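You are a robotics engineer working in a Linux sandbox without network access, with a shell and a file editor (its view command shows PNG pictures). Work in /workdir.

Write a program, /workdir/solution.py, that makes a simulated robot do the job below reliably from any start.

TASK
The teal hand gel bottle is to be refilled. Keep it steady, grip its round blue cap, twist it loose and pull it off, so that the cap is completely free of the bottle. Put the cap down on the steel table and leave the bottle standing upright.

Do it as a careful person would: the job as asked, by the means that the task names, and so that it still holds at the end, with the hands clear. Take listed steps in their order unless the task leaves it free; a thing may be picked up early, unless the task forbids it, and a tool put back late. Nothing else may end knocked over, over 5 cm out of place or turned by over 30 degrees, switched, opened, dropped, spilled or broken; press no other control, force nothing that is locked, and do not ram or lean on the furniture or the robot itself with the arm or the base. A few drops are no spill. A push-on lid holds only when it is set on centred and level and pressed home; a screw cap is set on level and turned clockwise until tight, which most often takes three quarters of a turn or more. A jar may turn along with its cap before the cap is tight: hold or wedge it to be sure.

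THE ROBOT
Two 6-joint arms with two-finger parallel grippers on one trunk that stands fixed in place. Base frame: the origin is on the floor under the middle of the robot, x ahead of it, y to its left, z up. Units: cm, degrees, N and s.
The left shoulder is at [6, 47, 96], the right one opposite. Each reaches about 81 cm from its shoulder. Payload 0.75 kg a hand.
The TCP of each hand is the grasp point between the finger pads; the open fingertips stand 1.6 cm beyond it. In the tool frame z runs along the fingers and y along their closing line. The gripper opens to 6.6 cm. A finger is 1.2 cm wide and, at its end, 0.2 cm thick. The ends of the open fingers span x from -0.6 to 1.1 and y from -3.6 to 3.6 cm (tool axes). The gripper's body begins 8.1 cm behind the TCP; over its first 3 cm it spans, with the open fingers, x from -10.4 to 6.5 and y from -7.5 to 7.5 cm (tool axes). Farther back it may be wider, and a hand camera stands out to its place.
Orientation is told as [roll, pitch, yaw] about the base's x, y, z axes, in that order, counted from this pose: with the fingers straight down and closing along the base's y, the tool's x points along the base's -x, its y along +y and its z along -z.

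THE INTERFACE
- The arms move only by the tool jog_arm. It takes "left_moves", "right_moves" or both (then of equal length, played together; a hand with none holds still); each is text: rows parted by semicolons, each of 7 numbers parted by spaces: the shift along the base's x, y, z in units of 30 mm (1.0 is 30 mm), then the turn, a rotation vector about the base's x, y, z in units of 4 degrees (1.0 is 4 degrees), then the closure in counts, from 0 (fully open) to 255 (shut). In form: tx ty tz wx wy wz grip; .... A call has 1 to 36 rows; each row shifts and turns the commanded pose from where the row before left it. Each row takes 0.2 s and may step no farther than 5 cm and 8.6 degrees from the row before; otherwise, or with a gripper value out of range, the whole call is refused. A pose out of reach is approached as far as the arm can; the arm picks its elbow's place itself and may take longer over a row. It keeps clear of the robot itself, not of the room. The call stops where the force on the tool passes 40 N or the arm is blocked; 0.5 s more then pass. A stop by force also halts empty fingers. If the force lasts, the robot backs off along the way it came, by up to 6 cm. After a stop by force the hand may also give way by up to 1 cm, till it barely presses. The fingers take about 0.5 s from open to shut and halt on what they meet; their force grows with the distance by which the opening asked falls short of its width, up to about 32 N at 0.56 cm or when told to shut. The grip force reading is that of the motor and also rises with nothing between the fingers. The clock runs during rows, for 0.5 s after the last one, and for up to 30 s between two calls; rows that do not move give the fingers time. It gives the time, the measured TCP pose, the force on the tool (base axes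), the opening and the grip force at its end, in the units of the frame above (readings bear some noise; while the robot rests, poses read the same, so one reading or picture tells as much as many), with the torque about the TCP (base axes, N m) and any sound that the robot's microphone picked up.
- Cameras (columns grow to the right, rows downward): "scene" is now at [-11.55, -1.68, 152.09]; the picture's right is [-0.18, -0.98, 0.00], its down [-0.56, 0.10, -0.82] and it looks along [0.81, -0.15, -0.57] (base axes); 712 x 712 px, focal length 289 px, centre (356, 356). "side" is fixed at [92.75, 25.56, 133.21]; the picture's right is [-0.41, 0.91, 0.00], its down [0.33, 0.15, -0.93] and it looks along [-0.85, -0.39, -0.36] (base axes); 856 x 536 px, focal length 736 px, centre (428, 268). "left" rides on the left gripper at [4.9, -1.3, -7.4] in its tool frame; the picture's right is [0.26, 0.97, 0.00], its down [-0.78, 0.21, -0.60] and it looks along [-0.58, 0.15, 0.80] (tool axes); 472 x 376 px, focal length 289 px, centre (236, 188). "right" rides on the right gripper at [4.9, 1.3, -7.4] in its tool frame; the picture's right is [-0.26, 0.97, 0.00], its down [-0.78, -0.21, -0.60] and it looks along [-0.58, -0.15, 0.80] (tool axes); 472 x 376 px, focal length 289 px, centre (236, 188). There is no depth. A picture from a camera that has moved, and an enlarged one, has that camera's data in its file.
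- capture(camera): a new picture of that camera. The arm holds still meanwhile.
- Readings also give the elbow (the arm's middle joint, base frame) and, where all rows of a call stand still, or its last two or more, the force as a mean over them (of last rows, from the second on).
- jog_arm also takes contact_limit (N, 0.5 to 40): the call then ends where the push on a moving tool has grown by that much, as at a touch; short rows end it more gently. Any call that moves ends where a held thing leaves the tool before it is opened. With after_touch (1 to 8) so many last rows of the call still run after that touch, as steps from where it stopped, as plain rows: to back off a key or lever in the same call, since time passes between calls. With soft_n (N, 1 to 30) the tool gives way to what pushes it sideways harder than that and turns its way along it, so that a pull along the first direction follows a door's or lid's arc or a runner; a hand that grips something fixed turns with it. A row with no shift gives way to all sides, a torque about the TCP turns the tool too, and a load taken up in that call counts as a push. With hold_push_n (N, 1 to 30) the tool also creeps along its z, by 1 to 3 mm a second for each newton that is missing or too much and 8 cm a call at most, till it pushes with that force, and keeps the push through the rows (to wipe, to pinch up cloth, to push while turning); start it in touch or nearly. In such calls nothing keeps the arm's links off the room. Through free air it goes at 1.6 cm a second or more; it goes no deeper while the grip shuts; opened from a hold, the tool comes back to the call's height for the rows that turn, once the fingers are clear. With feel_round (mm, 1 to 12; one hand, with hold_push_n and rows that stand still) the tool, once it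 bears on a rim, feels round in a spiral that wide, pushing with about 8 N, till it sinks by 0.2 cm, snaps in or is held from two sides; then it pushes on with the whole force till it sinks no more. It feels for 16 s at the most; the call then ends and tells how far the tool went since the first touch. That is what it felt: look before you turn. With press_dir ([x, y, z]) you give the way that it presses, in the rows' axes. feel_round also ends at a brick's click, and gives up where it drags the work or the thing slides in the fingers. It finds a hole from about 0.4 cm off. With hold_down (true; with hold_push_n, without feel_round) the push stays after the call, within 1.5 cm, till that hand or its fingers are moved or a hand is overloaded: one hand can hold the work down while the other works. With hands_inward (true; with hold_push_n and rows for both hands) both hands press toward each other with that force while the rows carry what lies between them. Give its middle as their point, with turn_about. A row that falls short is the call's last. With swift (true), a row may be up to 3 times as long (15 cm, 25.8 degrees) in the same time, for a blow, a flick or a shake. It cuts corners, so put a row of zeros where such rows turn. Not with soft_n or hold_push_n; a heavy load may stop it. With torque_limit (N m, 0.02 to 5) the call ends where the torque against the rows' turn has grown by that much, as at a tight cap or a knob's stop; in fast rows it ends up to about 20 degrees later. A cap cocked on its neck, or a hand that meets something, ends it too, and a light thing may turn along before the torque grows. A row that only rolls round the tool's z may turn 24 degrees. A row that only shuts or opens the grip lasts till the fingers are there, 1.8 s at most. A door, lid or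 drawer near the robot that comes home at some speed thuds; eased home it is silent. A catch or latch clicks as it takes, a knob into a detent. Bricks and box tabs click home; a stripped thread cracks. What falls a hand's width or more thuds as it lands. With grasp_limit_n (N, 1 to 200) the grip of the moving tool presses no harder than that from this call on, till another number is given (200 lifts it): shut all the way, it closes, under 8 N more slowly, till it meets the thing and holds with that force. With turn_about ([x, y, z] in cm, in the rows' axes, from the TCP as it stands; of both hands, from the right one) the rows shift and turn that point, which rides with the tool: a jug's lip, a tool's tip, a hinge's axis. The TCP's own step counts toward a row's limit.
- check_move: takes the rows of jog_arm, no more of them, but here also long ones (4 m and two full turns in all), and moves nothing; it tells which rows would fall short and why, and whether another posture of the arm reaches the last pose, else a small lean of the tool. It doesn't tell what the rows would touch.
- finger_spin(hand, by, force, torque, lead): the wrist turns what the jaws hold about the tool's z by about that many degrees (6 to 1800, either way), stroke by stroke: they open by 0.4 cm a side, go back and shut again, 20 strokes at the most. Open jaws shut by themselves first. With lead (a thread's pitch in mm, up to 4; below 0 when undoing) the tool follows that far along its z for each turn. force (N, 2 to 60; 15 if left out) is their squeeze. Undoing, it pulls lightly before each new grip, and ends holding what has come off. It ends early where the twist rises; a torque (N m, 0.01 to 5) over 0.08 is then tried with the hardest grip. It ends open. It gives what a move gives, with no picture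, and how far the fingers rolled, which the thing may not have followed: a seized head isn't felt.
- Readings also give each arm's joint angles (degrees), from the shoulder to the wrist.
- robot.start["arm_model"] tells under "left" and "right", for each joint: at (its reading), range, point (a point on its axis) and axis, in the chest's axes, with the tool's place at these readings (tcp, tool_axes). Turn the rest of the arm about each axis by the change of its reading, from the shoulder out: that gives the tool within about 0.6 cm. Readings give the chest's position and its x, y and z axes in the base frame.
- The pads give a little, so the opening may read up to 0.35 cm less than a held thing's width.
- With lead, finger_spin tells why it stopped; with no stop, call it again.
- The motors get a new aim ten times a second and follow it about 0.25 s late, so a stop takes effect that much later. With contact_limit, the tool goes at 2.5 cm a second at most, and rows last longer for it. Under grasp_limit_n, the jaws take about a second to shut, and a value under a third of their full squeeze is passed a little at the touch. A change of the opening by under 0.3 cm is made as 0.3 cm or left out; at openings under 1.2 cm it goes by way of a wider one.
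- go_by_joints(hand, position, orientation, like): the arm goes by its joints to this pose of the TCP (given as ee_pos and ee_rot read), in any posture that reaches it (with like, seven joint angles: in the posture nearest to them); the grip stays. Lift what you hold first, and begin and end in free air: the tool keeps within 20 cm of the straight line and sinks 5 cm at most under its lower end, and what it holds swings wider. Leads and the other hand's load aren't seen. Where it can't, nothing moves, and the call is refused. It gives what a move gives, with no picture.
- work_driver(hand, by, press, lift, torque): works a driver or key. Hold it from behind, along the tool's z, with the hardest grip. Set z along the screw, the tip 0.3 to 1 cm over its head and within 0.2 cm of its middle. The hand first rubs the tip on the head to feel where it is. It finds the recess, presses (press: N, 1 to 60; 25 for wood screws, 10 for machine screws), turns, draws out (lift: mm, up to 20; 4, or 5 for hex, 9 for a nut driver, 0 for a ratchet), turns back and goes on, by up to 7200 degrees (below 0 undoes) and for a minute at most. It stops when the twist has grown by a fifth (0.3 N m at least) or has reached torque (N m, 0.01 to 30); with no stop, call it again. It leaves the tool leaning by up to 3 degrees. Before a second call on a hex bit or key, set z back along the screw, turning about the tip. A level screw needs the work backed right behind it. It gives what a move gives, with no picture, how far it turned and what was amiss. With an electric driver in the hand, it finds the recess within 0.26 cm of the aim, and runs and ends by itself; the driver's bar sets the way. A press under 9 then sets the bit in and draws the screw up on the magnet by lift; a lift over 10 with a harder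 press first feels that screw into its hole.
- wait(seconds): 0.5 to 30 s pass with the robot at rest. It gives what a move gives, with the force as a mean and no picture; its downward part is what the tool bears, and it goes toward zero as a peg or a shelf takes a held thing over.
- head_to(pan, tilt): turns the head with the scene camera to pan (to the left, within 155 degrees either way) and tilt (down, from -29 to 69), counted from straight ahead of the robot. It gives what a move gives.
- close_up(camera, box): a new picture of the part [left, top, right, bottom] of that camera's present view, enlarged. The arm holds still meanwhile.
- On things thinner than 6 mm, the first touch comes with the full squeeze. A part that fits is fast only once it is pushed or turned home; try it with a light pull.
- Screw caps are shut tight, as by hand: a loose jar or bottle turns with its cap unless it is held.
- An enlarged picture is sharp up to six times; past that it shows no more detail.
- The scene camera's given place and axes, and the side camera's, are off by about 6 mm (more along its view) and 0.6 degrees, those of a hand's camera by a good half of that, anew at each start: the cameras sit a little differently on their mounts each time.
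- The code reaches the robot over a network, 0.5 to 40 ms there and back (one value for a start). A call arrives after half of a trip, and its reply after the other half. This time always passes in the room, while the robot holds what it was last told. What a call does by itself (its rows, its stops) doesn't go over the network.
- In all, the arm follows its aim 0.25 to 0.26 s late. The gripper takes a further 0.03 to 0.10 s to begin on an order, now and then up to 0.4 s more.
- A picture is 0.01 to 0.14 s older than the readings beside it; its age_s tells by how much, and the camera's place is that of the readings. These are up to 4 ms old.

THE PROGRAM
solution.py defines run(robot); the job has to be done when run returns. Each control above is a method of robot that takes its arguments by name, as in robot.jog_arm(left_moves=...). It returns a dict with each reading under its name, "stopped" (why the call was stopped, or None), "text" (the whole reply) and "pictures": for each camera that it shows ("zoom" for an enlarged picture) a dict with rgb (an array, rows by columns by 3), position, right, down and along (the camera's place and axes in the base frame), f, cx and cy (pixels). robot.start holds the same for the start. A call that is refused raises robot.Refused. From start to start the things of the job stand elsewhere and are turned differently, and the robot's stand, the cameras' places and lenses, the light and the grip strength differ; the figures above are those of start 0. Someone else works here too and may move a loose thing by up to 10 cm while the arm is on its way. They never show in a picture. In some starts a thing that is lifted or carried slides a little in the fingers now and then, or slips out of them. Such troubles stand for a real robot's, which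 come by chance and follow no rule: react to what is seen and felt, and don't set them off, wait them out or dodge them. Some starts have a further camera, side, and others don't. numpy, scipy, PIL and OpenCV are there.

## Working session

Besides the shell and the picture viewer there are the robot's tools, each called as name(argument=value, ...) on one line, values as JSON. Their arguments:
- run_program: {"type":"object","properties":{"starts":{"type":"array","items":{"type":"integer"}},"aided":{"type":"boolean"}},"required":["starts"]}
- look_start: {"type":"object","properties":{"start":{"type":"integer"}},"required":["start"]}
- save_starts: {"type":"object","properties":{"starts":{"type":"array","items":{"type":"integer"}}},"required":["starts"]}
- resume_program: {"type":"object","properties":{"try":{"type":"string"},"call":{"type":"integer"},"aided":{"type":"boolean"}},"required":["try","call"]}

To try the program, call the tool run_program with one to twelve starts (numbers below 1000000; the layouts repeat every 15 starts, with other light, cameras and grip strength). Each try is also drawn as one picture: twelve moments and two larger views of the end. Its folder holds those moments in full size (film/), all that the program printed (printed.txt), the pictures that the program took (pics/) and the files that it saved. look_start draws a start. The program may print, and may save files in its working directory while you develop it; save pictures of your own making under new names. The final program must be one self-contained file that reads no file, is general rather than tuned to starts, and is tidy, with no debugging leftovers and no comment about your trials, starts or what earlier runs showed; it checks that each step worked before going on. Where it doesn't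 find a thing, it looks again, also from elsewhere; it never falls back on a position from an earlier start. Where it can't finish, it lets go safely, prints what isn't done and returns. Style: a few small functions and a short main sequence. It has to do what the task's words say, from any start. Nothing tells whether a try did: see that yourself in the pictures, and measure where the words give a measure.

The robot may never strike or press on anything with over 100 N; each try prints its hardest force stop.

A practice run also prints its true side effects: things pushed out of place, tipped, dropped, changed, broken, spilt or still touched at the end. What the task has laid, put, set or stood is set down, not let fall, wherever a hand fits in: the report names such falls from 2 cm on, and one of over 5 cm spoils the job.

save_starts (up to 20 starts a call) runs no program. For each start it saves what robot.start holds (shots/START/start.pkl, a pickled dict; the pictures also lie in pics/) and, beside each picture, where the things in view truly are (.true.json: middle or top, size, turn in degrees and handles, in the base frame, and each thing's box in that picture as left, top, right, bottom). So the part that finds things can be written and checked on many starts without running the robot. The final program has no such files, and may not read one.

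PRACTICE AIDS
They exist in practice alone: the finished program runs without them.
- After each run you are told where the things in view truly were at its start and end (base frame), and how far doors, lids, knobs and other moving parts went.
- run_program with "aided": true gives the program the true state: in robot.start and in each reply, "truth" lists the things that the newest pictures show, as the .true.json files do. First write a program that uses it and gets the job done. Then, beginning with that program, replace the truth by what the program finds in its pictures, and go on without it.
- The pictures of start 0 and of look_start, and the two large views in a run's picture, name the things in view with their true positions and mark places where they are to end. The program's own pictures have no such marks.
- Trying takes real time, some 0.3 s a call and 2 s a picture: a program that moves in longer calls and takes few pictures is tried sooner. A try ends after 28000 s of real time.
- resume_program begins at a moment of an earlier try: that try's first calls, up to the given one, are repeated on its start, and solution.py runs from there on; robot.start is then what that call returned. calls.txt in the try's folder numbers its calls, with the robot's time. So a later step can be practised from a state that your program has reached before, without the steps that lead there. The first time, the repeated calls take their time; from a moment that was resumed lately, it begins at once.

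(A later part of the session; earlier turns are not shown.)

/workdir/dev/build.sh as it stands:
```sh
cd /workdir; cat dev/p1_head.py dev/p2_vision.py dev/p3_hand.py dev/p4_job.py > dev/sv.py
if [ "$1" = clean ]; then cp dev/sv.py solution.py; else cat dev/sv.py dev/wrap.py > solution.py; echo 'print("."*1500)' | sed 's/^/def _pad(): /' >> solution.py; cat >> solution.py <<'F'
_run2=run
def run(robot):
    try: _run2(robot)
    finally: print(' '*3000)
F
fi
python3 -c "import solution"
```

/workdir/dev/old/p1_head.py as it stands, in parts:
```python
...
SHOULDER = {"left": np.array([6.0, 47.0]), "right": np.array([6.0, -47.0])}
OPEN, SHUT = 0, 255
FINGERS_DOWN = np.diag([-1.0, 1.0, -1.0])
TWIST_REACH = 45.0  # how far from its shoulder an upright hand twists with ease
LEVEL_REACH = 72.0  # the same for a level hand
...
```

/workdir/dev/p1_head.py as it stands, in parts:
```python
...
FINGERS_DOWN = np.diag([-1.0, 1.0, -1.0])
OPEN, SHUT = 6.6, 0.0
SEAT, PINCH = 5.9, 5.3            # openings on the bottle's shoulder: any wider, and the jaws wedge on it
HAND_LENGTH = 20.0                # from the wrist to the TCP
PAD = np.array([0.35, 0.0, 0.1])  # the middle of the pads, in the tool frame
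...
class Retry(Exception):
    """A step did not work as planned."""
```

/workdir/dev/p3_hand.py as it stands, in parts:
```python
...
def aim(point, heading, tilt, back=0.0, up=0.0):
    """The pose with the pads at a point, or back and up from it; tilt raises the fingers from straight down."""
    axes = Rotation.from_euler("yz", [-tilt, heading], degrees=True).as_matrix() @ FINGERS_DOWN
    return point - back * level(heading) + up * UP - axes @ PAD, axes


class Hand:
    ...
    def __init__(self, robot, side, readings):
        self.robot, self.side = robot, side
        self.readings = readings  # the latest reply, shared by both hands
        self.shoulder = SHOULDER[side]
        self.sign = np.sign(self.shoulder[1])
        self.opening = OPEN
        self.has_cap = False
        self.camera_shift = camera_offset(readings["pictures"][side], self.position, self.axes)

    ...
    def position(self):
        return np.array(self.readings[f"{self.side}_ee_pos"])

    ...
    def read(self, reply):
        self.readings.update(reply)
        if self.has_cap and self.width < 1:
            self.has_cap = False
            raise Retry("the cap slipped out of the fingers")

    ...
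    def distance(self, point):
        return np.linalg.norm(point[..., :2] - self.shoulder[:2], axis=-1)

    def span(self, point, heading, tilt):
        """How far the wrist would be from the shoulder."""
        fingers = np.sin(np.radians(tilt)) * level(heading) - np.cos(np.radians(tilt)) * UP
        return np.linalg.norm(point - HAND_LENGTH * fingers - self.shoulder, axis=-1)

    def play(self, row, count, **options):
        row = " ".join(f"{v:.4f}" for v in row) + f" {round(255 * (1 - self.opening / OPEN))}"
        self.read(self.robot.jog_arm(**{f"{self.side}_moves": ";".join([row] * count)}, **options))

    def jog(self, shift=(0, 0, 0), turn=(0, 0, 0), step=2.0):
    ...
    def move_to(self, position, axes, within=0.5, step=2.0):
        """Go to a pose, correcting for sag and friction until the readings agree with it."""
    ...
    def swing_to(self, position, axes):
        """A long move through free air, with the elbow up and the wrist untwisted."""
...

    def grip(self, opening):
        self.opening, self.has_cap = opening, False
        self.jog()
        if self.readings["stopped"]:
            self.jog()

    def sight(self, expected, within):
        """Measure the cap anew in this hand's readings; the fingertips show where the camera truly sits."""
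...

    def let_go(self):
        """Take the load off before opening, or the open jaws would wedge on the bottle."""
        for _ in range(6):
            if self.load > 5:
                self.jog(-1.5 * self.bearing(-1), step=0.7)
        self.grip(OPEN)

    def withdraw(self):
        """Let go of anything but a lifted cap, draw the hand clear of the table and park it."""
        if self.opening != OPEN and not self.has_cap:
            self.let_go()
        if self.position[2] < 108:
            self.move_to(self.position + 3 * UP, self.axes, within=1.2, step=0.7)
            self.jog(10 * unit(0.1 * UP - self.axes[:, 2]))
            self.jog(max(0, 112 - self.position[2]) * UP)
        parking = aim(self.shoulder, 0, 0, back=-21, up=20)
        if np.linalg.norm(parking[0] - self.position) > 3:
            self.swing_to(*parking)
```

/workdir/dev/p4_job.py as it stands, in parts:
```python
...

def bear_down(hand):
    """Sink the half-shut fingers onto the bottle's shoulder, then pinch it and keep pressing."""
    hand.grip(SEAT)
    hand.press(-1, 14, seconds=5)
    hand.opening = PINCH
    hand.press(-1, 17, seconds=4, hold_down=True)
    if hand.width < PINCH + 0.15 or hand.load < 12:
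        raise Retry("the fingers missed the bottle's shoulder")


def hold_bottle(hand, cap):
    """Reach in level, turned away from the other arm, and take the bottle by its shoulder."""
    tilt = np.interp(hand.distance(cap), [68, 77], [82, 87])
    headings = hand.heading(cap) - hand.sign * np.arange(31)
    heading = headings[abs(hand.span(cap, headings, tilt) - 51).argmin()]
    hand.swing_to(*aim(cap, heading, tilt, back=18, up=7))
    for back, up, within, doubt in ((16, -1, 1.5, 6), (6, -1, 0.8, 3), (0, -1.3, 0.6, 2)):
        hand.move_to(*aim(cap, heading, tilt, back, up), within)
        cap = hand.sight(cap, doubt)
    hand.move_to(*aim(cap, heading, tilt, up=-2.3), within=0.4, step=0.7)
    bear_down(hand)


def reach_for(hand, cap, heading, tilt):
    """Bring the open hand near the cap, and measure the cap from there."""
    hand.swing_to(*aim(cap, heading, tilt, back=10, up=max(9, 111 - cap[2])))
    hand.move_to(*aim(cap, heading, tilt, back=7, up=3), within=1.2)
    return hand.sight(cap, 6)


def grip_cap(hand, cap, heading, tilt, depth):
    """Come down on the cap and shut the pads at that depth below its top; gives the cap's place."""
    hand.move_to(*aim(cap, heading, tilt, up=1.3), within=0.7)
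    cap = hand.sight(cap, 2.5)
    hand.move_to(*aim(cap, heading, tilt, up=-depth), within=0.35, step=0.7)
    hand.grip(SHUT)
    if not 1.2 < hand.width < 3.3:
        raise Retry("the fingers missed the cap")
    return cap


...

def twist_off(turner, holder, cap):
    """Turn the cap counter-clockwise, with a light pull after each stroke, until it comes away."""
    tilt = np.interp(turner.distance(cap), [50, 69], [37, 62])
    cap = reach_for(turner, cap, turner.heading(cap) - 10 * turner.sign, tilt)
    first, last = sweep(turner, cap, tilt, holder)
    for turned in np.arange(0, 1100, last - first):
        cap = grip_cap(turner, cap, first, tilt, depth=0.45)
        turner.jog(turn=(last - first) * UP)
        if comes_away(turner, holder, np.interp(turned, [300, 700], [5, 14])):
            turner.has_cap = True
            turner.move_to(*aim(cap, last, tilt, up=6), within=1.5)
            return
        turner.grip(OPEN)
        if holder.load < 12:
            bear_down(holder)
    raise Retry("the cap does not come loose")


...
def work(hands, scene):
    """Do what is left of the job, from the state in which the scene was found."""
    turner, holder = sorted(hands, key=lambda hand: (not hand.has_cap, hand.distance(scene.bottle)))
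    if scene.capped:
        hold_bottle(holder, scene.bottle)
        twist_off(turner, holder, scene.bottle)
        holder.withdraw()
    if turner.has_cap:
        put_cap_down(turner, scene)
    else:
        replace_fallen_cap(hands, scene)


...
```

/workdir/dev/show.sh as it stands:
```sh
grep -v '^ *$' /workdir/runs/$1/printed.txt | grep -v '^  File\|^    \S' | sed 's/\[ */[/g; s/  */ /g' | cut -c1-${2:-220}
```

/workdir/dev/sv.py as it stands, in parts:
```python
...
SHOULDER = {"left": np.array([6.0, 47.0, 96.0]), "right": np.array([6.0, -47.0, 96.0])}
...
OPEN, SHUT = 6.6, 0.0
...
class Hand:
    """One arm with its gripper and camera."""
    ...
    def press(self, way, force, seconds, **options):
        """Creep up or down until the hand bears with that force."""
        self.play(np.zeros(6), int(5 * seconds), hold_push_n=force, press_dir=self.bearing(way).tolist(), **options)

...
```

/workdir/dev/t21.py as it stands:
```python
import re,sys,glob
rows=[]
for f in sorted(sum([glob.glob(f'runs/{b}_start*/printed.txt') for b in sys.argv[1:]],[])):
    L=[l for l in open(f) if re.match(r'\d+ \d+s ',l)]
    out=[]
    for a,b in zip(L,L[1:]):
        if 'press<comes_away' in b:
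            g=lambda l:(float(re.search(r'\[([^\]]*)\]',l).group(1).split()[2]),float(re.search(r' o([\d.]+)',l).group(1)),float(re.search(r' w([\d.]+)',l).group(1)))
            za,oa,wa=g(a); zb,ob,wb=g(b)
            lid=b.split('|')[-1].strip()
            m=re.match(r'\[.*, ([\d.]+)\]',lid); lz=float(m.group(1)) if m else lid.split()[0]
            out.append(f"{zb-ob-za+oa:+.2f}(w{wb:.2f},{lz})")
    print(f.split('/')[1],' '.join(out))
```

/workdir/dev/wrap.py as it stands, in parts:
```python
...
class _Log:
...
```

```bash
cd /workdir && for v in 0 1 2; do grep "RES $v" runs/026_start*/printed.txt | sed 's/runs.026_//; s/.printed.txt//; s/RES //'; done;  grep -h STOP runs/026_start*/printed.txt | cut -c1-280
```

```text
start33:0 dz-3.73 w6.61 g0 F6 t0 | dz-3.67 w5.89 g12 F5 t0 | dz-3.69 w5.85 g12 F20 t0 | dz-3.71 w5.74 g30 F23 t0 | dz-3.83 w6.61 g0 F2 t0
start33:0 dz-3.65 w6.61 g0 F6 t0 | dz-3.68 w5.81 g12 F5 t0 | dz-3.71 w5.85 g13 F21 t0 | dz-3.72 w5.70 g28 F22 t0 | dz-3.83 w6.61 g0 F2 t0
start34:0 dz-3.73 w6.61 g0 F6 t0 | dz-3.61 w5.95 g12 F6 t0 | dz-3.49 w5.88 g14 F24 t0 | dz-3.48 w5.67 g27 F25 t0 | dz-2.84 w6.61 g0 F3 t0
start34:0 dz-3.56 w6.61 g0 F7 t0 | dz-3.52 w5.84 g12 F4 t0 | dz-3.42 w5.81 g13 F24 t0 | dz-3.44 w5.60 g32 F26 t0 | dz-3.16 w6.58 g0 F1 t0
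start37:0 dz-3.56 w6.60 g0 F6 t0 | dz-3.68 w5.68 g12 F5 t0 | dz-3.69 w5.60 g12 F20 t0 | dz-3.70 w5.52 g30 F23 t0 | dz-4.34 w6.60 g0 F3 t0
start37:0 dz-3.70 w6.60 g0 F4 t0 | dz-3.66 w5.60 g12 F5 t0 | dz-3.61 w5.52 g13 F20 t0 | dz-3.61 w5.42 g30 F23 t0 | dz-3.54 w6.56 g0 F0 t0
start38:0 dz-3.52 w6.59 g0 F5 t0 | dz-3.40 w5.44 g14 F6 t0 | dz-3.40 w5.44 g14 F21 t0 | dz-3.39 w5.25 g25 F23 t0 | dz-3.63 w6.59 g0 F1 t0
start38:0 dz-3.59 w6.59 g0 F6 t0 | dz-3.63 w5.59 g13 F5 t0 | dz-3.56 w5.55 g15 F21 t0 | dz-3.57 w5.37 g30 F22 t0 | dz-3.74 w6.59 g0 F3 t0
start39:0 dz-3.57 w6.60 g0 F5 t0 | dz-3.68 w5.71 g12 F5 t0 | dz-3.67 w5.69 g12 F20 t0 | dz-3.66 w5.64 g32 F22 t0 | dz-2.76 w6.60 g0 F-1 t0
start39:0 dz-3.66 w6.60 g0 F5 t0 | dz-3.74 w5.74 g12 F5 t0 | dz-3.69 w5.66 g12 F21 t0 | dz-3.69 w5.64 g32 F21 t0 | dz-3.98 w6.58 g0 F2 t0
start40:0 dz-3.83 w6.60 g0 F5 t0 | dz-3.78 w6.05 g12 F5 t0 | dz-3.80 w5.98 g12 F19 t1 | dz-3.84 w5.90 g30 F22 t0 | dz-3.99 w6.60 g0 F4 t0
start40:0 dz-3.89 w6.60 g0 F4 t0 | dz-3.69 w5.85 g12 F3 t0 | dz-3.71 w5.72 g12 F19 t0 | dz-3.74 w5.63 g30 F22 t0 | dz-3.81 w6.60 g0 F3 t0
start42:0 dz-3.75 w6.60 g0 F5 t0 | dz-3.86 w5.88 g14 F4 t0 | dz-3.79 w5.80 g12 F18 t1 | dz-3.80 w5.74 g28 F21 t1 | dz-4.54 w6.61 g0 F4 t0
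start42:0 dz-3.68 w6.60 g0 F5 t0 | dz-3.56 w5.50 g14 F2 t0 | dz-3.51 w5.46 g12 F18 t1 | dz-3.52 w5.34 g27 F21 t0 | dz-4.40 w6.60 g0 F4 t0
start43:0 dz-3.76 w6.59 g0 F5 t0 | dz-3.76 w5.86 g13 F4 t0 | dz-3.73 w5.79 g12 F20 t0 | dz-3.72 w5.66 g28 F21 t0 | dz-3.76 w6.59 g0 F1 t0
start43:0 dz-3.78 w6.59 g0 F4 t0 | dz-3.69 w5.76 g11 F3 t0 | dz-3.58 w5.60 g12 F18 t1 | dz-3.60 w5.50 g29 F20 t1 | dz-3.82 w6.56 g0 F1 t0
start44:0 dz-3.59 w6.60 g0 F6 t0 | dz-3.66 w5.64 g12 F4 t0 | dz-3.56 w5.56 g12 F20 t0 | dz-3.55 w5.46 g30 F22 t0 | dz-3.50 w6.58 g0 F3 t0
start44:0 dz-3.42 w6.60 g0 F6 t0 | dz-3.38 w5.53 g12 F5 t0 | dz-3.35 w5.44 g12 F20 t0 | dz-3.34 w5.33 g29 F22 t0 | dz-3.30 w6.56 g0 F3 t0
start46:0 dz-3.74 w6.60 g0 F6 t0 | dz-3.80 w5.60 g12 F3 t0 | dz-3.78 w5.50 g13 F20 t0 | dz-3.75 w5.35 g28 F22 t0 | dz-3.84 w6.58 g0 F2 t0
start46:0 dz-3.71 w6.60 g0 F6 t0 | dz-3.63 w5.33 g11 F5 t0 | dz-3.60 w5.30 g12 F21 t0 | dz-3.54 w5.10 g33 F22 t0 | dz-3.67 w6.60 g0 F3 t0
start33:1 dz-3.46 w6.61 g0 F6 t0 | dz-3.51 w5.66 g19 F23 t0 | dz-3.68 w6.57 g0 F2 t0
start33:1 dz-3.53 w6.61 g0 F6 t0 | dz-3.56 w5.62 g18 F23 t0 | dz-3.71 w6.61 g0 F2 t0
start34:1 dz-3.76 w6.61 g0 F6 t0 | dz-3.34 w5.63 g19 F26 t0 | dz-3.50 w6.58 g0 F-2 t0
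start34:1 dz-3.58 w6.58 g0 F7 t0 | dz-3.25 w5.67 g20 F24 t0 | dz-3.55 w6.61 g0 F4 t0
start37:1 dz-3.68 w6.60 g0 F6 t0 | dz-3.65 w5.52 g19 F24 t0 | dz-3.64 w6.60 g0 F-0 t0
start37:1 dz-3.84 w6.56 g0 F5 t0 | dz-3.66 w5.54 g19 F23 t0 | dz-3.66 w6.60 g0 F0 t0
start38:1 dz-3.63 w6.59 g0 F6 t0 | dz-3.56 w5.48 g17 F22 t0 | dz-3.83 w6.59 g0 F2 t0
start38:1 dz-3.96 w6.59 g0 F3 t0 | dz-3.69 w5.77 g18 F22 t0 | dz-3.86 w6.59 g0 F2 t0
start39:1 dz-3.63 w6.60 g0 F5 t0 | dz-3.51 w5.45 g20 F22 t0 | dz-3.43 w6.60 g0 F-0 t0
start39:1 dz-3.68 w6.58 g0 F5 t0 | dz-3.65 w5.59 g19 F22 t0 | dz-3.75 w6.60 g0 F3 t0
start40:1 dz-3.47 w6.60 g0 F7 t0 | dz-3.68 w5.70 g19 F23 t1 | dz-3.63 w6.60 g0 F-0 t0
start40:1 dz-3.49 w6.60 g0 F6 t0 | dz-3.46 w5.39 g19 F23 t1 | dz-3.66 w6.60 g0 F3 t0
start42:1 dz-3.47 w6.60 g0 F5 t0 | dz-3.39 w5.34 g16 F22 t1 | dz-3.70 w6.60 g0 F1 t0
start42:1 dz-3.66 w6.60 g0 F4 t0 | dz-3.29 w5.17 g17 F21 t1 | dz-3.38 w6.60 g0 F4 t0
start43:1 dz-3.92 w6.59 g0 F4 t0 | dz-3.55 w5.54 g19 F22 t1 | dz-3.73 w6.59 g0 F3 t0
start43:1 dz-3.57 w6.56 g0 F4 t0 | dz-3.43 w5.41 g17 F23 t1 | dz-3.71 w6.59 g0 F3 t0
start44:1 dz-3.45 w6.58 g0 F5 t0 | dz-3.20 w5.29 g18 F23 t0 | dz-3.41 w6.60 g0 F2 t0
start44:1 dz-3.69 w6.56 g0 F4 t0 | dz-3.58 w5.71 g18 F23 t0 | dz-3.81 w6.60 g0 F2 t0
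start46:1 dz-3.65 w6.58 g0 F6 t0 | dz-3.51 w5.10 g18 F22 t0 | dz-3.65 w6.55 g0 F2 t0
start46:1 dz-3.66 w6.60 g0 F5 t0 | dz-3.60 w5.22 g18 F22 t0 | dz-3.72 w6.60 g0 F3 t0
start33:2 dz-2.24 w6.00 g0 F5 t0 | dz-3.69 w5.97 g6 F10 t0 | dz-3.70 w5.89 g17 F10 t0 | dz-3.71 w5.85 g19 F22 t0 | dz-3.94 w6.61 g0 F1 t0
start33:2 dz-2.43 w6.00 g0 F4 t0 | dz-3.73 w6.00 g9 F9 t0 | dz-3.73 w5.93 g18 F10 t0 | dz-3.76 w5.89 g20 F22 t0 | dz-3.89 w6.61 g0 F3 t0
start34:2 dz-2.63 w5.98 g0 F5 t0 | dz-3.53 w5.98 g5 F11 t0 | dz-3.53 w5.88 g19 F11 t0 | dz-3.44 w5.88 g19 F24 t0 | dz-3.77 w6.61 g0 F3 t0
start34:2 dz-2.74 w5.98 g0 F4 t0 | dz-3.53 w5.98 g3 F11 t0 | dz-3.54 w5.88 g18 F11 t0 | dz-3.46 w5.92 g21 F26 t0 | dz-3.93 w6.61 g0 F5 t0
start37:2 dz-2.47 w6.00 g0 F4 t0 | dz-4.55 w6.56 g18 F6 t0 | dz-4.55 w6.56 g18 F6 t0 | dz-4.57 w6.50 g19 F22 t0 | dz-4.53 w6.60 g0 F1 t0
start37:2 dz-2.43 w5.88 g0 F5 t0 | dz-3.90 w5.92 g2 F10 t0 | dz-3.89 w5.76 g18 F7 t0 | dz-3.88 w5.70 g19 F23 t0 | dz-3.89 w6.60 g0 F0 t0
start38:2 dz-2.63 w5.88 g0 F6 t0 | dz-3.71 w5.96 g2 F10 t0 | dz-3.68 w5.74 g18 F10 t0 | dz-3.65 w5.62 g18 F22 t0 | dz-3.72 w6.59 g0 F2 t0
start38:2 dz-2.64 w5.92 g0 F3 t0 | dz-4.42 w6.62 g19 F6 t0 | dz-4.42 w6.62 g19 F7 t0 | dz-4.43 w6.62 g18 F22 t0 | dz-4.34 w6.62 g1 F2 t0
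start39:2 dz-2.77 w5.93 g0 F3 t0 | dz-4.57 w6.50 g21 F7 t0 | dz-4.55 w6.48 g21 F7 t0 | dz-4.59 w6.43 g19 F22 t0 | dz-4.58 w6.60 g0 F2 t0
start39:2 dz-2.44 w6.00 g0 F2 t0 | dz-3.92 w6.02 g10 F8 t0 | dz-3.93 w5.90 g18 F8 t0 | dz-3.93 w5.95 g19 F20 t0 | dz-4.10 w6.60 g0 F3 t0
start40:2 dz-2.65 w6.01 g0 F4 t0 | dz-3.81 w5.96 g5 F10 t0 | dz-3.81 w5.85 g19 F10 t0 | dz-3.83 w5.83 g18 F21 t1 | dz-4.00 w6.60 g0 F2 t0
start40:2 dz-2.63 w5.92 g0 F5 t0 | dz-3.66 w5.70 g26 F10 t0 | dz-3.65 w5.72 g20 F9 t0 | dz-3.71 w5.70 g19 F22 t0 | dz-4.01 w6.60 g0 F3 t0
start42:2 dz-2.35 w5.89 g0 F4 t0 | dz-3.87 w5.96 g2 F9 t0 | dz-3.86 w5.79 g18 F10 t0 | dz-3.83 w5.76 g16 F20 t1 | dz-3.99 w6.60 g0 F1 t0
start42:2 dz-2.73 w5.89 g0 F4 t0 | dz-3.93 w5.98 g2 F9 t0 | dz-3.93 w5.83 g19 F9 t0 | dz-3.94 w5.80 g18 F20 t1 | dz-4.16 w6.60 g0 F0 t0
start43:2 dz-2.81 w5.89 g0 F4 t0 | dz-4.48 w6.46 g18 F7 t0 | dz-4.49 w6.46 g18 F7 t0 | dz-4.52 w6.43 g19 F19 t0 | dz-4.52 w6.62 g1 F2 t0
start43:2 dz-2.69 w6.02 g0 F5 t0 | dz-3.87 w5.95 g6 F10 t0 | dz-3.86 w5.86 g19 F9 t0 | dz-3.86 w5.82 g18 F20 t1 | dz-3.83 w6.59 g0 F2 t0
start44:2 dz-2.30 w5.90 g0 F4 t0 | dz-3.65 w5.69 g26 F10 t0 | dz-3.64 w5.70 g20 F10 t0 | dz-3.61 w5.68 g19 F22 t0 | dz-3.86 w6.60 g0 F2 t0
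start44:2 dz-2.59 w6.00 g0 F3 t0 | dz-3.63 w5.72 g25 F10 t0 | dz-3.63 w5.74 g20 F8 t0 | dz-3.60 w5.70 g19 F22 t0 | dz-3.82 w6.60 g0 F2 t0
start46:2 dz-2.63 w5.95 g0 F4 t0 | dz-4.14 w5.97 g1 F10 t0 | dz-4.04 w5.70 g18 F9 t0 | dz-4.04 w5.65 g19 F22 t0 | dz-4.26 w6.60 g0 F0 t0
start46:2 dz-2.90 w6.00 g0 F5 t0 | dz-3.85 w6.03 g0 F9 t0 | dz-3.76 w5.40 g18 F8 t0 | dz-3.77 w5.40 g18 F22 t0 | dz-3.95 w6.60 g0 F2 t0
```

```bash
cd /workdir && for s in 39 42 37; do bash dev/show.sh 026_start$s 150 | grep -m1 -B9 'RES 0' | cut -c1-160; done; bash dev/show.sh 026_start42 150 | grep -m1 -B8 'RES 1' | cut -c1-160
```

```text
16 18s R [47.35 4.32 98.45] r[81 82 0] q[80 -72 -44 58] F[2 0 5] w5.71 o115.65 w6.60 F2 [46.9, 4.4, 95.8] -143 0 | 101.2 -143
17 21s press R [47.35 4.3 98.46] r[81 85 0] q[80 -66 -47 52] F[0 -1 20] w5.69 o115.66 w6.60 F2 [46.9, 4.4, 95.8] -143 0 | 101.1 -143
18 24s press R [47.33 4.3 98.47] r[81 85 0] q[80 -65 -47 51] F[1 2 22] w5.64 o115.66 w6.60 F2 [46.9, 4.4, 95.8] -143 0 | 101.1 -143
19 25s let_go R [47.32 4.29 98.49] r[81 85 0] q[80 -66 -46 53] F[-3 -1 13] w5.54 o115.66 w6.60 F2 [46.9, 4.4, 95.8] -143 0 | 101.1 -143
20 26s let_go R [47.33 4.32 98.53] r[82 83 0] q[80 -69 -46 55] F[-2 -3 7] w5.59 o115.67 w6.60 F2 [46.9, 4.4, 95.8] -143 0 | 101.1 -143
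21 28s let_go R [47.31 4.28 98.78] r[82 82 1] q[79 -71 -45 58] F[4 3 5] w5.38 o115.67 w6.60 F2 [46.9, 4.4, 95.8] -143 0 | 101.1 -143
22 30s grip<let_go R [47.24 4.34 99.37] r[82 83 0] q[79 -71 -45 58] F[-1 0 -1] w6.60 o115.68 w6.60 F1 [46.8, 4.4, 95.8] -143 0 | 101.1 -143
23 31s move_to R [47.11 4.25 98.62] r[82 79 2] q[79 -77 -43 64] F[0 -2 -7] w6.60 o115.68 w6.60 F2 [46.8, 4.4, 95.8] -143 0 | 101.1 -143
24 33s move_to R [47.56 4.41 102.14] r[81 83 0] q[77 -75 -43 63] F[-1 -1 -8] w6.60 o115.69 w6.60 F1 [46.8, 4.4, 95.8] -143 0 | 101.1 -143
RES 0 dz-3.57 w6.60 g0 F5 t0 | dz-3.68 w5.71 g12 F5 t0 | dz-3.67 w5.69 g12 F20 t0 | dz-3.66 w5.64 g32 F22 t0 | dz-2.76 w6.60 g0 F-1 t0
17 20s press L [54.31 -13.02 98.15] r[-51 91 0] q[50 3 -19 -2] F[10 -15 18] w5.80 o115.58 w6.60 F2 [55.0, -12.5, 95.8] -55 1 | 101.2 -55
18 22s press L [54.26 -13. 98.14] r[-51 92 0] q[50 2 -20 -2] F[7 -11 21] w5.74 o115.59 w6.60 F3 [55.0, -12.5, 95.8] -55 1 | 101.2 -55
19 23s let_go L [54.29 -12.98 98.11] r[-51 91 -1] q[50 3 -19 -2] F[6 -7 14] w5.74 o115.60 w6.60 F2 [55.0, -12.5, 95.8] -55 0 | 101.2 -55
20 24s let_go L [54.34 -12.99 98.1 ] r[-51 89 0] q[50 3 -16 -2] F[-6 8 11] w5.73 o115.60 w6.60 F2 [55.0, -12.5, 95.8] -55 0 | 101.1 -55
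21 25s let_go L [54.43 -13.08 98.14] r[-50 88 0] q[49 3 -14 -3] F[-6 8 5] w5.71 o115.60 w6.60 F2 [55.0, -12.5, 95.8] -56 1 | 101.2 -56
22 26s grip<let_go L [54.44 -13.05 97.4 ] r[-50 87 0] q[49 3 -13 -3] F[-1 1 4] w6.61 o115.61 w6.60 F2 [55.0, -12.5, 95.8] -55 0 | 101.1 -55
23 28s move_to L [54.54 -13.08 97.41] r[-51 84 0] q[48 4 -10 -4] F[-3 4 -5] w6.61 o115.59 w6.60 F2 [55.0, -12.5, 95.8] -55 0 | 101.2 -55
24 29s move_to L [54.59 -13.1 99.04] r[-50 83 0] q[46 8 -5 -8] F[1 0 -9] w6.60 o115.60 w6.60 F3 [55.0, -12.4, 95.8] -55 0 | 101.1 -55
25 30s move_to L [54.49 -13.08 100.34] r[-50 83 0] q[46 12 -4 -12] F[0 0 -8] w6.60 o115.60 w6.60 F2 [55.0, -12.4, 95.8] -55 0 | 101.1 -55
RES 0 dz-3.75 w6.60 g0 F5 t0 | dz-3.86 w5.88 g14 F4 t0 | dz-3.79 w5.80 g12 F18 t1 | dz-3.80 w5.74 g28 F21 t1 | dz-4.54 w6.61 g0 F4 t0
15 15s R [46.42 11.54 97.39] r[56 83 0] q[75 -3 -20 3] F[-2 -3 5] w5.68 o115.62 w6.60 F2 [46.2, 11.4, 95.8] 47 0 | 101.1 47
16 18s press R [46.41 11.54 97.38] r[56 87 -1] q[76 -2 -28 2] F[-1 -2 20] w5.60 o115.64 w6.60 F1 [46.2, 11.4, 95.8] 47 0 | 101.1 47
17 21s press R [46.4 11.52 97.37] r[56 88 -1] q[76 -3 -29 2] F[3 4 23] w5.52 o115.63 w6.60 F2 [46.2, 11.4, 95.8] 47 0 | 101.1 47
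18 22s let_go R [46.39 11.51 97.37] r[56 87 -1] q[76 -3 -27 2] F[-1 1 15] w5.52 o115.64 w6.60 F1 [46.2, 11.4, 95.8] 47 0 | 101.1 47
19 23s let_go R [46.34 11.5 97.39] r[56 86 0] q[76 -3 -25 2] F[1 2 9] w5.52 o115.64 w6.60 F0 [46.2, 11.3, 95.8] 47 0 | 101.1 47
20 24s let_go R [46.35 11.52 97.4 ] r[56 84 0] q[76 -4 -23 3] F[-4 -4 5] w5.50 o115.65 w6.60 F1 [46.2, 11.3, 95.8] 47 0 | 101.1 47
21 25s grip<let_go R [46.31 11.51 96.73] r[57 83 0] q[76 -4 -22 3] F[0 1 3] w6.60 o115.65 w6.60 F2 [46.1, 11.3, 95.8] 48 0 | 101.1 48
22 27s move_to R [46.32 11.42 96.63] r[56 80 0] q[75 -3 -18 3] F[-2 -1 -7] w6.60 o115.66 w6.60 F1 [46.1, 11.3, 95.8] 48 0 | 101.1 48
23 28s move_to R [46.36 11.56 98.77] r[56 80 0] q[73 -4 -14 4] F[-2 -2 -10] w6.60 o115.66 w6.60 F1 [46.1, 11.2, 95.8] 48 0 | 101.1 48
RES 0 dz-3.56 w6.60 g0 F6 t0 | dz-3.68 w5.68 g12 F5 t0 | dz-3.69 w5.60 g12 F20 t0 | dz-3.70 w5.52 g30 F23 t0 | dz-4.34 w6.60 g0 F3 t0
35 44s press L [54.03 -12.93 98.55] r[-50 96 0] q[51 3 -26 -3] F[2 -3 22] w5.34 o115.70 w6.60 F1 [54.8, -12.3, 95.9] -55 1 | 101.2 -55
36 45s let_go L [54.08 -12.94 98.51] r[-50 95 0] q[51 3 -24 -3] F[5 -4 15] w5.33 o115.70 w6.60 F2 [54.8, -12.3, 95.8] -55 1 | 101.2 -55
37 46s let_go L [54.16 -12.94 98.52] r[-50 94 0] q[51 4 -23 -3] F[6 -6 10] w5.34 o115.70 w6.60 F1 [54.8, -12.3, 95.8] -55 0 | 101.1 -55
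38 48s let_go L [54.21 -12.97 98.5 ] r[-50 92 0] q[51 4 -20 -4] F[-2 2 6] w5.34 o115.71 w6.60 F1 [54.8, -12.3, 95.8] -55 0 | 101.2 -55
39 49s let_go L [54.27 -13.03 98.53] r[-50 91 0] q[50 4 -18 -4] F[-5 8 2] w5.34 o115.71 w6.60 F1 [54.9, -12.4, 95.8] -55 1 | 101.2 -55
40 50s grip<let_go L [54.26 -13. 98.24] r[-50 90 0] q[50 4 -18 -4] F[4 -4 1] w6.60 o115.71 w6.60 F1 [54.8, -12.3, 95.8] -55 0 | 101.1 -55
41 51s move_to L [54.39 -13.12 97.94] r[-50 87 0] q[49 6 -14 -6] F[-1 2 -7] w6.60 o115.72 w6.60 F1 [54.8, -12.3, 95.8] -55 0 | 101.1 -55
42 53s move_to L [54.3 -13.13 100.86] r[-50 87 0] q[48 8 -10 -8] F[1 0 -8] w6.60 o115.72 w6.60 F1 [54.8, -12.3, 95.8] -55 0 | 101.1 -55
RES 1 dz-3.47 w6.60 g0 F5 t0 | dz-3.39 w5.34 g16 F22 t1 | dz-3.70 w6.60 g0 F1 t0
```

```bash
cd /workdir && cat > dev/exp1.py <<'E'


def run(robot):
    robot=_Log(robot)
    readings=dict(robot.start)
    h=Hand.__new__(Hand); h.robot,h.side,h.readings,h.shoulder,h.sign,h.has_cap=robot,'left',readings,SHOULDER['left'],1,False
    print(readings['left_gripper_width'],readings['left_ee_pos'])
    h.opening=SHUT
    h.press(1,5,seconds=2)
    h.press(1,12,seconds=2)
    h.press(1,12,seconds=2)
    print(' '*3000)
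E
cat dev/sv.py dev/wrap.py dev/exp1.py > solution.py
```

```text
(no output)
```

resume_program(try="018_start37", call=58, aided=true)

```text
start 37: the program ran to its end; ended at 96 s after 3 calls; force stops 0; side effects: teal bottle is still touched; teal bottle/cap is still touched; picture: runs/027_start37/film.png
truly, at the start (base frame, cm): hand gel bottle middle [46.1, 11.5, 95.8], turned 48.0 degrees; lid middle [46.1, 11.5, 101.1], turned 47.0 degrees; water bottle cap middle [47.4, 42.0, 90.7], turned -45.0 degrees
truly, at the end (base frame, cm): hand gel bottle middle [44.8, 12.3, 95.8], turned 47.0 degrees; lid middle [43.5, 12.9, 115.1], turned -45.0 degrees; water bottle cap middle [47.4, 42.0, 90.7], turned -45.0 degrees; oven mitt middle [53.2, 0.6, 56.8], turned -33.0 degrees
```

```bash
cd /workdir && bash dev/show.sh 027_start37 330
```

```text
2.84 [44.29, 12.36, 103.3]
1 90s press L [44.12 12.42 105.2 ] r[-25 41 0] q[92 -21 44 33] F[2 0 -9] w2.84 o97.13 w5.80 F23 [44.8, 12.3, 95.8] 47 0 | [44.0, 12.8, 104.3] -44 2
2 93s press L [44.01 12.59 110.25] r[-25 41 0] q[84 -18 53 29] F[2 -1 -10] w2.84 o97.13 w5.80 F25 [44.8, 12.3, 95.8] 47 0 | [43.8, 12.8, 109.3] -44 2
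3 96s press L [43.74 12.81 116.04] r[-25 42 0] q[73 -16 63 25] F[-3 5 -10] w2.82 o97.13 w5.80 F24 [44.8, 12.3, 95.8] 47 0 | [43.5, 12.9, 115.1] -45 2
```

```bash
cd /workdir && cp dev/p1_head.py /tmp/p1.bak && cp dev/p3_hand.py /tmp/p3.bak && cp dev/p4_job.py /tmp/p4.bak && python3 - <<'E'
import re
def sub(path, old, new):
    s=open(path).read(); assert s.count(old)==1,(path,old,s.count(old)); open(path,'w').write(s.replace(old,new))
P1,P2,P3,P4=('dev/p1_head.py','dev/p2_vision.py','dev/p3_hand.py','dev/p4_job.py')
sub(P1,'''OPEN, SHUT = 6.6, 0.0
SEAT, PINCH = 5.9, 5.3            # openings on the bottle's shoulder: any wider, and the jaws wedge on it
''','''OPEN, SHUT = 0, 255
GENTLE, FIRM = 14, 200            # limits of the squeeze; a firm one slides up the cone unless the hand bears down
''')
sub(P3,'''        self.opening = OPEN
        self.has_cap''','''        self.jaws, self.squeeze = OPEN, FIRM
        self.has_cap''')
sub(P3,'''        row = " ".join(f"{v:.4f}" for v in row) + f" {round(255 * (1 - self.opening / OPEN))}"
        self.read(self.robot.jog_arm(**{f"{self.side}_moves": ";".join([row] * count)}, **options))
''','''        rows = ";".join([" ".join(f"{v:.4f}" for v in row) + f" {self.jaws}"] * count)
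        self.read(self.robot.jog_arm(**{f"{self.side}_moves": rows}, grasp_limit_n=self.squeeze, **options))
''')
sub(P3,'''    def grip(self, opening):
        self.opening, self.has_cap = opening, False
''','''    def grip(self, jaws, squeeze=FIRM):
        self.jaws, self.squeeze, self.has_cap = jaws, squeeze, False
''')
sub(P3,'''    def let_go(self):''','''    def close_in(self, cap, heading, tilt, *stops):
        """Approach the cap by stops (back, up, tolerance, doubt of its place), measuring it at each."""
        for back, up, within, doubt in stops:
            self.move_to(*aim(cap, heading, tilt, back, up), within)
            cap = self.sight(cap, doubt)
        return cap

    def let_go(self):''')
sub(P3,"if self.load > 5:","if self.load > 3.5:")
sub(P3,"if self.opening != OPEN and not self.has_cap:","if self.jaws == SHUT and not self.has_cap:")
sub(P3,'''            self.swing_to(*parking)
''','''            try:
                self.swing_to(*parking)
            except self.robot.Refused:
                self.move_to(*parking, within=3)
''')
s=open(P4).read()
a=s.index("def bear_down"); b=s.index("def twist_off")
s=s[:a]+'''def bear_down(hand):
    """Pinch the bottle's shoulder gently, bear down on it, then pinch it firmly and keep pressing."""
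    hand.grip(SHUT, GENTLE)
    if not 4.3 < hand.width < 6.4:
        raise Retry("the fingers missed the bottle's shoulder")
    hand.press(-1, 17, seconds=3)
    hand.squeeze = FIRM
    hand.press(-1, 17, seconds=2, hold_down=True)
    if hand.load < 12:
        raise Retry("the hand does not bear on the bottle")


def hold_bottle(hand, cap):
    """Reach in level, turned away from the other arm, and take the bottle by its shoulder; gives the cap's place."""
    tilt = np.interp(hand.distance(cap), [68, 77], [82, 87])
    headings = hand.heading(cap) - hand.sign * np.arange(31)
    heading = headings[abs(hand.span(cap, headings, tilt) - 51).argmin()]
    hand.swing_to(*aim(cap, heading, tilt, back=18, up=7))
    cap = hand.close_in(cap, heading, tilt, (16, -1, 1.5, 14), (6, -1, 0.8, 6), (0, -1.3, 0.6, 3))
    hand.move_to(*aim(cap, heading, tilt, up=-4.0), within=0.35, step=0.7)
    bear_down(hand)
    return cap


def reach_for(hand, cap, heading, tilt):
    """Bring the open hand near the cap, and measure the cap from there."""
    hand.swing_to(*aim(cap, heading, tilt, back=12, up=max(9, 111 - cap[2])))
    return hand.close_in(cap, heading, tilt, (11, 5, 2.0, 10), (6, 3, 1.2, 5))


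def grip_cap(hand, cap, heading, tilt, depth):
    """Come down on the cap and shut the pads at that depth below its top; gives the cap's place."""
    cap = hand.close_in(cap, heading, tilt, (0, 1.3, 0.7, 2.5))
    hand.move_to(*aim(cap, heading, tilt, up=-depth), within=0.35, step=0.7)
    hand.grip(SHUT)
    if not 1.2 < hand.width < 3.3:
        raise Retry("the fingers missed the cap")
    return cap


def comes_away(turner, holder, force):
    """Pull at the cap, and go on pulling once it stirs; tells whether it rose off the held bottle."""
    gap = turner.position[2] - holder.position[2]
    for pull, seconds in ((force, 4), (10, 2), (14, 2)):
        turner.press(1, pull, seconds)
        rise = turner.position[2] - holder.position[2] - gap
        if not 0.4 < rise < 2:
            break
    return rise > 1.5 and turner.width > 2


'''+s[b:]
open(P4,'w').write(s)
sub(P4,'''    """Turn the cap counter-clockwise, with a light pull after each stroke, until it comes away."""''',
'''    """Turn the cap counter-clockwise, with a pull after each stroke, until it comes away; gives where it was."""''')
sub(P4,'''            turner.move_to(*aim(cap, last, tilt, up=6), within=1.5)
            return
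''','''            turner.move_to(*aim(cap, last, tilt, up=6), within=1.5)
            return cap
''')
sub(P4,'''        hold_bottle(holder, scene.bottle)
        twist_off(turner, holder, scene.bottle)
''','''        cap = hold_bottle(holder, scene.bottle)
        scene = scene._replace(bottle=twist_off(turner, holder, cap))
''')
E
bash dev/build.sh
```

```text
(no output)
```

run_program(starts=[37,39,44,47,48,49,50,51,52,53,54,55], aided=true)

```text
start 37: the program ran to its end; ended at 125 s after 84 calls; force stops 0; side effects: none; picture: runs/028_start37/film.png
truly, at the start (base frame, cm): hand gel bottle middle [46.1, 11.5, 95.8], turned 48.0 degrees; lid middle [46.1, 11.5, 101.1], turned 47.0 degrees; water bottle cap middle [47.4, 42.0, 90.7], turned -45.0 degrees
truly, at the end (base frame, cm): hand gel bottle middle [45.5, 11.9, 95.8], turned 47.0 degrees; water bottle cap middle [47.4, 42.0, 90.7], turned -45.0 degrees; lid middle [51.6, 25.4, 90.8], turned -33.0 degrees

start 39: the program ran to its end; ended at 114 s after 74 calls; force stops 0; side effects: none; picture: runs/028_start39/film.png
truly, at the start (base frame, cm): hand gel bottle middle [47.0, 4.4, 95.8], turned -143.0 degrees; lid middle [47.0, 4.4, 101.1], turned -143.0 degrees; water bottle cap middle [43.8, 45.5, 90.7], turned -45.0 degrees
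truly, at the end (base frame, cm): hand gel bottle middle [46.4, 4.7, 95.8], turned -142.0 degrees; water bottle cap middle [43.8, 45.5, 90.7], turned -45.0 degrees; lid middle [47.9, 15.8, 90.8], turned 105.0 degrees

start 44: the program ran to its end; ended at 153 s after 103 calls; force stops 0; side effects: none; picture: runs/028_start44/film.png
truly, at the start (base frame, cm): hand gel bottle middle [52.4, 1.2, 95.8], turned 160.0 degrees; lid middle [52.4, 1.2, 101.1], turned 160.0 degrees; water bottle cap middle [47.4, 42.0, 90.7], turned -45.0 degrees; purple mug middle [64.2, -27.2, 94.6], turned -107.0 degrees
truly, at the end (base frame, cm): hand gel bottle middle [52.0, 1.6, 95.8], turned 161.0 degrees; water bottle cap middle [47.4, 42.0, 90.7], turned -45.0 degrees

start 47: the program ran to its end; ended at 112 s after 70 calls; force stops 0; side effects: none; picture: runs/028_start47/film.png
truly, at the start (base frame, cm): hand gel bottle middle [41.2, 5.4, 95.8], turned 165.0 degrees; lid middle [41.2, 5.4, 101.1], turned 165.0 degrees; water bottle cap middle [47.4, 42.0, 90.7], turned -45.0 degrees; purple mug middle [62.4, -25.4, 94.6], turned -107.0 degrees
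truly, at the end (base frame, cm): hand gel bottle middle [41.0, 5.5, 95.8], turned 166.0 degrees; water bottle cap middle [47.4, 42.0, 90.7], turned -45.0 degrees; lid middle [45.9, 16.6, 90.8], turned 68.0 degrees

start 48: the program ran to its end; ended at 115 s after 73 calls; force stops 0; side effects: none; picture: runs/028_start48/film.png
truly, at the start (base frame, cm): hand gel bottle middle [39.8, 9.0, 95.8], turned -107.0 degrees; lid middle [39.8, 9.0, 101.1], turned -107.0 degrees; water bottle cap middle [47.4, 42.0, 90.7], turned -45.0 degrees
truly, at the end (base frame, cm): hand gel bottle middle [39.4, 9.0, 95.8], turned -106.0 degrees; water bottle cap middle [47.4, 42.0, 90.7], turned -45.0 degrees; lid middle [48.5, 20.5, 90.8], turned 167.0 degrees

start 49: the program ran to its end; ended at 112 s after 71 calls; force stops 0; side effects: none; picture: runs/028_start49/film.png
truly, at the start (base frame, cm): hand gel bottle middle [32.3, 3.3, 95.8], turned 58.0 degrees; lid middle [32.3, 3.3, 101.1], turned 58.0 degrees; purple mug middle [54.8, -17.7, 94.6], turned -107.0 degrees; water bottle cap middle [43.8, 45.6, 90.7], turned -45.0 degrees
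truly, at the end (base frame, cm): hand gel bottle middle [32.2, 3.4, 95.8], turned 56.0 degrees; water bottle cap middle [43.8, 45.6, 90.7], turned -45.0 degrees; lid middle [42.6, 13.1, 90.8], turned -39.0 degrees

start 50: the program ran to its end; ended at 139 s after 92 calls; force stops 0; side effects: none; picture: runs/028_start50/film.png
truly, at the start (base frame, cm): hand gel bottle middle [52.0, 2.2, 95.8], turned -26.0 degrees; lid middle [52.0, 2.2, 101.1], turned -26.0 degrees
truly, at the end (base frame, cm): hand gel bottle middle [51.7, 2.5, 95.8], turned -19.0 degrees; water bottle cap middle [54.4, 42.0, 90.7], turned -45.0 degrees

start 51: the program ran to its end; ended at 115 s after 74 calls; force stops 0; side effects: none; picture: runs/028_start51/film.png
truly, at the start (base frame, cm): hand gel bottle middle [40.8, 10.8, 95.8], turned 171.0 degrees; lid middle [40.8, 10.8, 101.1], turned 171.0 degrees; water bottle cap middle [47.4, 42.0, 90.7], turned -45.0 degrees; purple mug middle [58.6, -21.7, 94.6], turned -107.0 degrees
truly, at the end (base frame, cm): hand gel bottle middle [40.5, 10.7, 95.8], turned 171.0 degrees; water bottle cap middle [47.4, 42.0, 90.7], turned -45.0 degrees; lid middle [49.3, 22.1, 90.8], turned 90.0 degrees

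start 52: the program ran to its end; ended at 149 s after 99 calls; force stops 0; side effects: none; picture: runs/028_start52/film.png
truly, at the start (base frame, cm): hand gel bottle middle [46.1, 11.5, 95.8], turned 48.0 degrees; lid middle [46.1, 11.5, 101.1], turned 47.0 degrees; water bottle cap middle [47.4, 42.0, 90.7], turned -45.0 degrees
truly, at the end (base frame, cm): hand gel bottle middle [45.7, 11.5, 95.8], turned 43.0 degrees; water bottle cap middle [47.4, 42.0, 90.7], turned -45.0 degrees; lid middle [51.4, 25.3, 90.8], turned 9.0 degrees

start 53: the program ran to its end; ended at 139 s after 90 calls; force stops 0; side effects: none; picture: runs/028_start53/film.png
truly, at the start (base frame, cm): hand gel bottle middle [51.5, 0.9, 95.8], turned 110.0 degrees; lid middle [51.5, 0.9, 101.1], turned 110.0 degrees; water bottle cap middle [50.9, 38.5, 90.7], turned -45.0 degrees
truly, at the end (base frame, cm): hand gel bottle middle [51.0, 1.2, 95.8], turned 111.0 degrees; water bottle cap middle [50.9, 38.5, 90.7], turned -45.0 degrees

start 54: the program ran to its end; ended at 117 s after 78 calls; force stops 0; side effects: none; picture: runs/028_start54/film.png
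truly, at the start (base frame, cm): hand gel bottle middle [47.0, 4.4, 95.8], turned -143.0 degrees; lid middle [47.0, 4.4, 101.1], turned -143.0 degrees; water bottle cap middle [43.8, 45.5, 90.7], turned -45.0 degrees
truly, at the end (base frame, cm): hand gel bottle middle [45.9, 4.9, 95.8], turned -142.0 degrees; water bottle cap middle [43.8, 45.5, 90.7], turned -45.0 degrees; lid middle [48.5, 16.0, 90.8], turned 107.0 degrees

start 55: the program ran to its end; ended at 148 s after 106 calls; force stops 2, the hardest at 47 N; side effects: none; picture: runs/028_start55/film.png
truly, at the start (base frame, cm): hand gel bottle middle [48.3, -17.9, 95.8], turned 123.0 degrees; lid middle [48.3, -17.9, 101.1], turned 123.0 degrees; purple mug middle [31.1, -62.9, 94.6], turned -152.0 degrees
truly, at the end (base frame, cm): hand gel bottle middle [47.6, -18.0, 95.8], turned 122.0 degrees; purple mug middle [31.1, -62.9, 94.6], turned -152.0 degrees; lid middle [53.8, -31.2, 90.8], turned 1.0 degrees
```

```bash
cd /workdir; python3 dev/t21.py 028; grep 'Done\|Not done\|Trying\|STOP\|heard' runs/028_start*/printed.txt | cut -c1-260; for d in $(ls -d runs/028_start* | sort -V); do echo -n "$(basename $d) "; grep 'bear_down\|grip<let_go' $d/printed.txt | sed -E 's/.*\[ *[-0-9.]+ +[-0-9.]+ +([0-9.]+) *\] r.* F(\[[^]]*\]) w([0-9.]+) o.*/\1 \2 w\3/' | tr '\n' '|'; echo; done
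```

```text
028_start37 +0.01(w2.84,101.2) +0.01(w2.80,101.3) +0.07(w2.76,101.4) +0.86(w2.84,102.4) +3.42(w2.84,105.8)
028_start39 -0.01(w2.78,101.3) -0.05(w2.78,101.4) +3.92(w2.76,105.6)
028_start44 +0.04(w2.78,101.2) +0.02(w2.78,101.3) +0.05(w2.78,101.3) +0.00(w2.78,101.4) -0.02(w2.78,101.5) +3.91(w2.78,105.5)
028_start47 +0.04(w2.81,101.3) +0.05(w2.81,101.4) +3.18(w2.83,104.7)
028_start48 -0.01(w2.82,101.3) +0.01(w2.78,101.4) +4.31(w2.82,105.8)
028_start49 +0.03(w2.82,101.3) +0.04(w2.82,101.4) +3.34(w2.82,104.8)
028_start50 +0.05(w2.79,101.2) +0.05(w2.74,101.3) +0.05(w2.77,101.4) +0.13(w2.79,101.5) +3.33(w2.79,104.7)
028_start51 +0.01(w2.85,101.3) +0.02(w2.81,101.4) +4.86(w2.81,106.7)
028_start52 +0.02(w2.79,101.2) +0.00(w2.81,101.3) +0.01(w2.81,101.4) +0.06(w2.81,101.5) +0.77(w2.81,102.3) +3.02(w2.81,105.3)
028_start53 +0.09(w2.77,101.3) +0.02(w2.81,101.3) +0.06(w2.77,101.4) +0.04(w2.77,101.5) +2.97(w2.81,104.4)
028_start54 -0.01(w2.80,101.3) -0.01(w2.81,101.4) +4.99(w2.86,108.3)
028_start55 +0.00(w2.80,101.2) +0.00(w2.83,101.3) -0.01(w2.83,101.4) +0.02(w2.80,101.4) +4.93(w2.83,107.0)
runs/028_start37/printed.txt:Done: the cap lies on the table and the open bottle stands upright.
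runs/028_start39/printed.txt:Done: the cap lies on the table and the open bottle stands upright.
runs/028_start44/printed.txt:Done: the cap lies on the table and the open bottle stands upright.
runs/028_start47/printed.txt:Done: the cap lies on the table and the open bottle stands upright.
runs/028_start48/printed.txt:Done: the cap lies on the table and the open bottle stands upright.
runs/028_start49/printed.txt:Done: the cap lies on the table and the open bottle stands upright.
runs/028_start50/printed.txt:Done: the cap lies on the table and the open bottle stands upright.
runs/028_start51/printed.txt:Done: the cap lies on the table and the open bottle stands upright.
runs/028_start52/printed.txt:Done: the cap lies on the table and the open bottle stands upright.
runs/028_start53/printed.txt:Done: the cap lies on the table and the open bottle stands upright.
runs/028_start54/printed.txt:Done: the cap lies on the table and the open bottle stands upright.
runs/028_start55/printed.txt:80 113s swing_to<withdraw L [ 47.94 -17.16 109.94] r[-57  76   0] q[24  0 26  0] F[ 6 -8  4] w6.55 o110.48 w2.83 F4 [47.6, -18.0, 95.8] 122 0 | [47.8, -17.9, 110.2] 69 4 STOP stopped (left hand): the force on the tool passed its li
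runs/028_start55/printed.txt:Trying again: the left arm was stopped on its way.
runs/028_start55/printed.txt:83 118s swing_to<withdraw L [ 51.02 -13.12 107.38] r[-53  67   0] q[29  0 33  0] F[-21  23  -8] w6.55 o116.58 w2.83 F-3 [47.6, -18.0, 95.8] 122 0 | [26.8, -46.5, 116.1] -17 41 STOP stopped (left hand): the force on the tool passed 
runs/028_start55/printed.txt:Trying again: the left arm was stopped on its way.
runs/028_start55/printed.txt:Done: the cap lies on the table and the open bottle stands upright.
028_start37 97.64 [3 5 5] w5.40|97.65 [ 5  6 20] w5.36|97.63 [ 0  1 24] w5.26|97.95 [2 3 0] w6.60|
028_start39 98.56 [4 5 5] w5.64|98.52 [ 6  6 19] w5.62|98.52 [ 6  5 21] w5.57|99.7 [-4 -4 -3] w6.60|
028_start44 97.93 [3 5 4] w5.51|98. [ 1  0 20] w5.45|98.03 [ 1  2 22] w5.34|98.89 [2 3 4] w6.58|
028_start47 98.97 [6 3 4] w5.33|98.91 [ 1  0 20] w5.35|98.89 [ 0 -2 21] w5.35|98.71 [3 1 3] w6.61|
028_start48 98.83 [0 0 6] w5.73|98.88 [ 2  2 21] w5.76|98.87 [ 2  4 22] w5.54|98.96 [-4 -3 -1] w6.59|
028_start49 98.47 [0 1 5] w5.66|98.61 [ 0 -2 24] w5.63|98.64 [-2 -3 25] w5.57|98.69 [0 2 1] w6.59|
028_start50 98.69 [1 0 4] w5.54|98.78 [ 4  6 19] w5.40|98.77 [ 4  2 22] w5.31|101.29 [2 0 2] w6.59|
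028_start51 97.9 [4 4 4] w5.62|97.92 [ 3  4 20] w5.59|97.9 [ 0  2 22] w5.51|97.85 [-2  0  1] w6.57|
028_start52 97.63 [2 2 5] w5.40|97.69 [-1 -1 20] w5.30|97.68 [ 1  2 23] w5.22|100.19 [2 2 3] w6.59|
028_start53 99.38 [-4 -3  5] w5.72|99.41 [ 5  4 20] w5.69|99.39 [ 2  2 22] w5.54|99.39 [ 3  2 -1] w6.59|
028_start54 98.49 [ 0 -1  4] w5.75|98.41 [ 4  2 20] w5.74|98.4 [ 5  4 21] w5.73|98.54 [ 1  0 -1] w6.59|
028_start55 98.89 [3 0 3] w6.02|99. [ 6 -8 18] w5.82|98.96 [ 7 -9 21] w5.74|100.96 [-2  1  3] w6.55|
```

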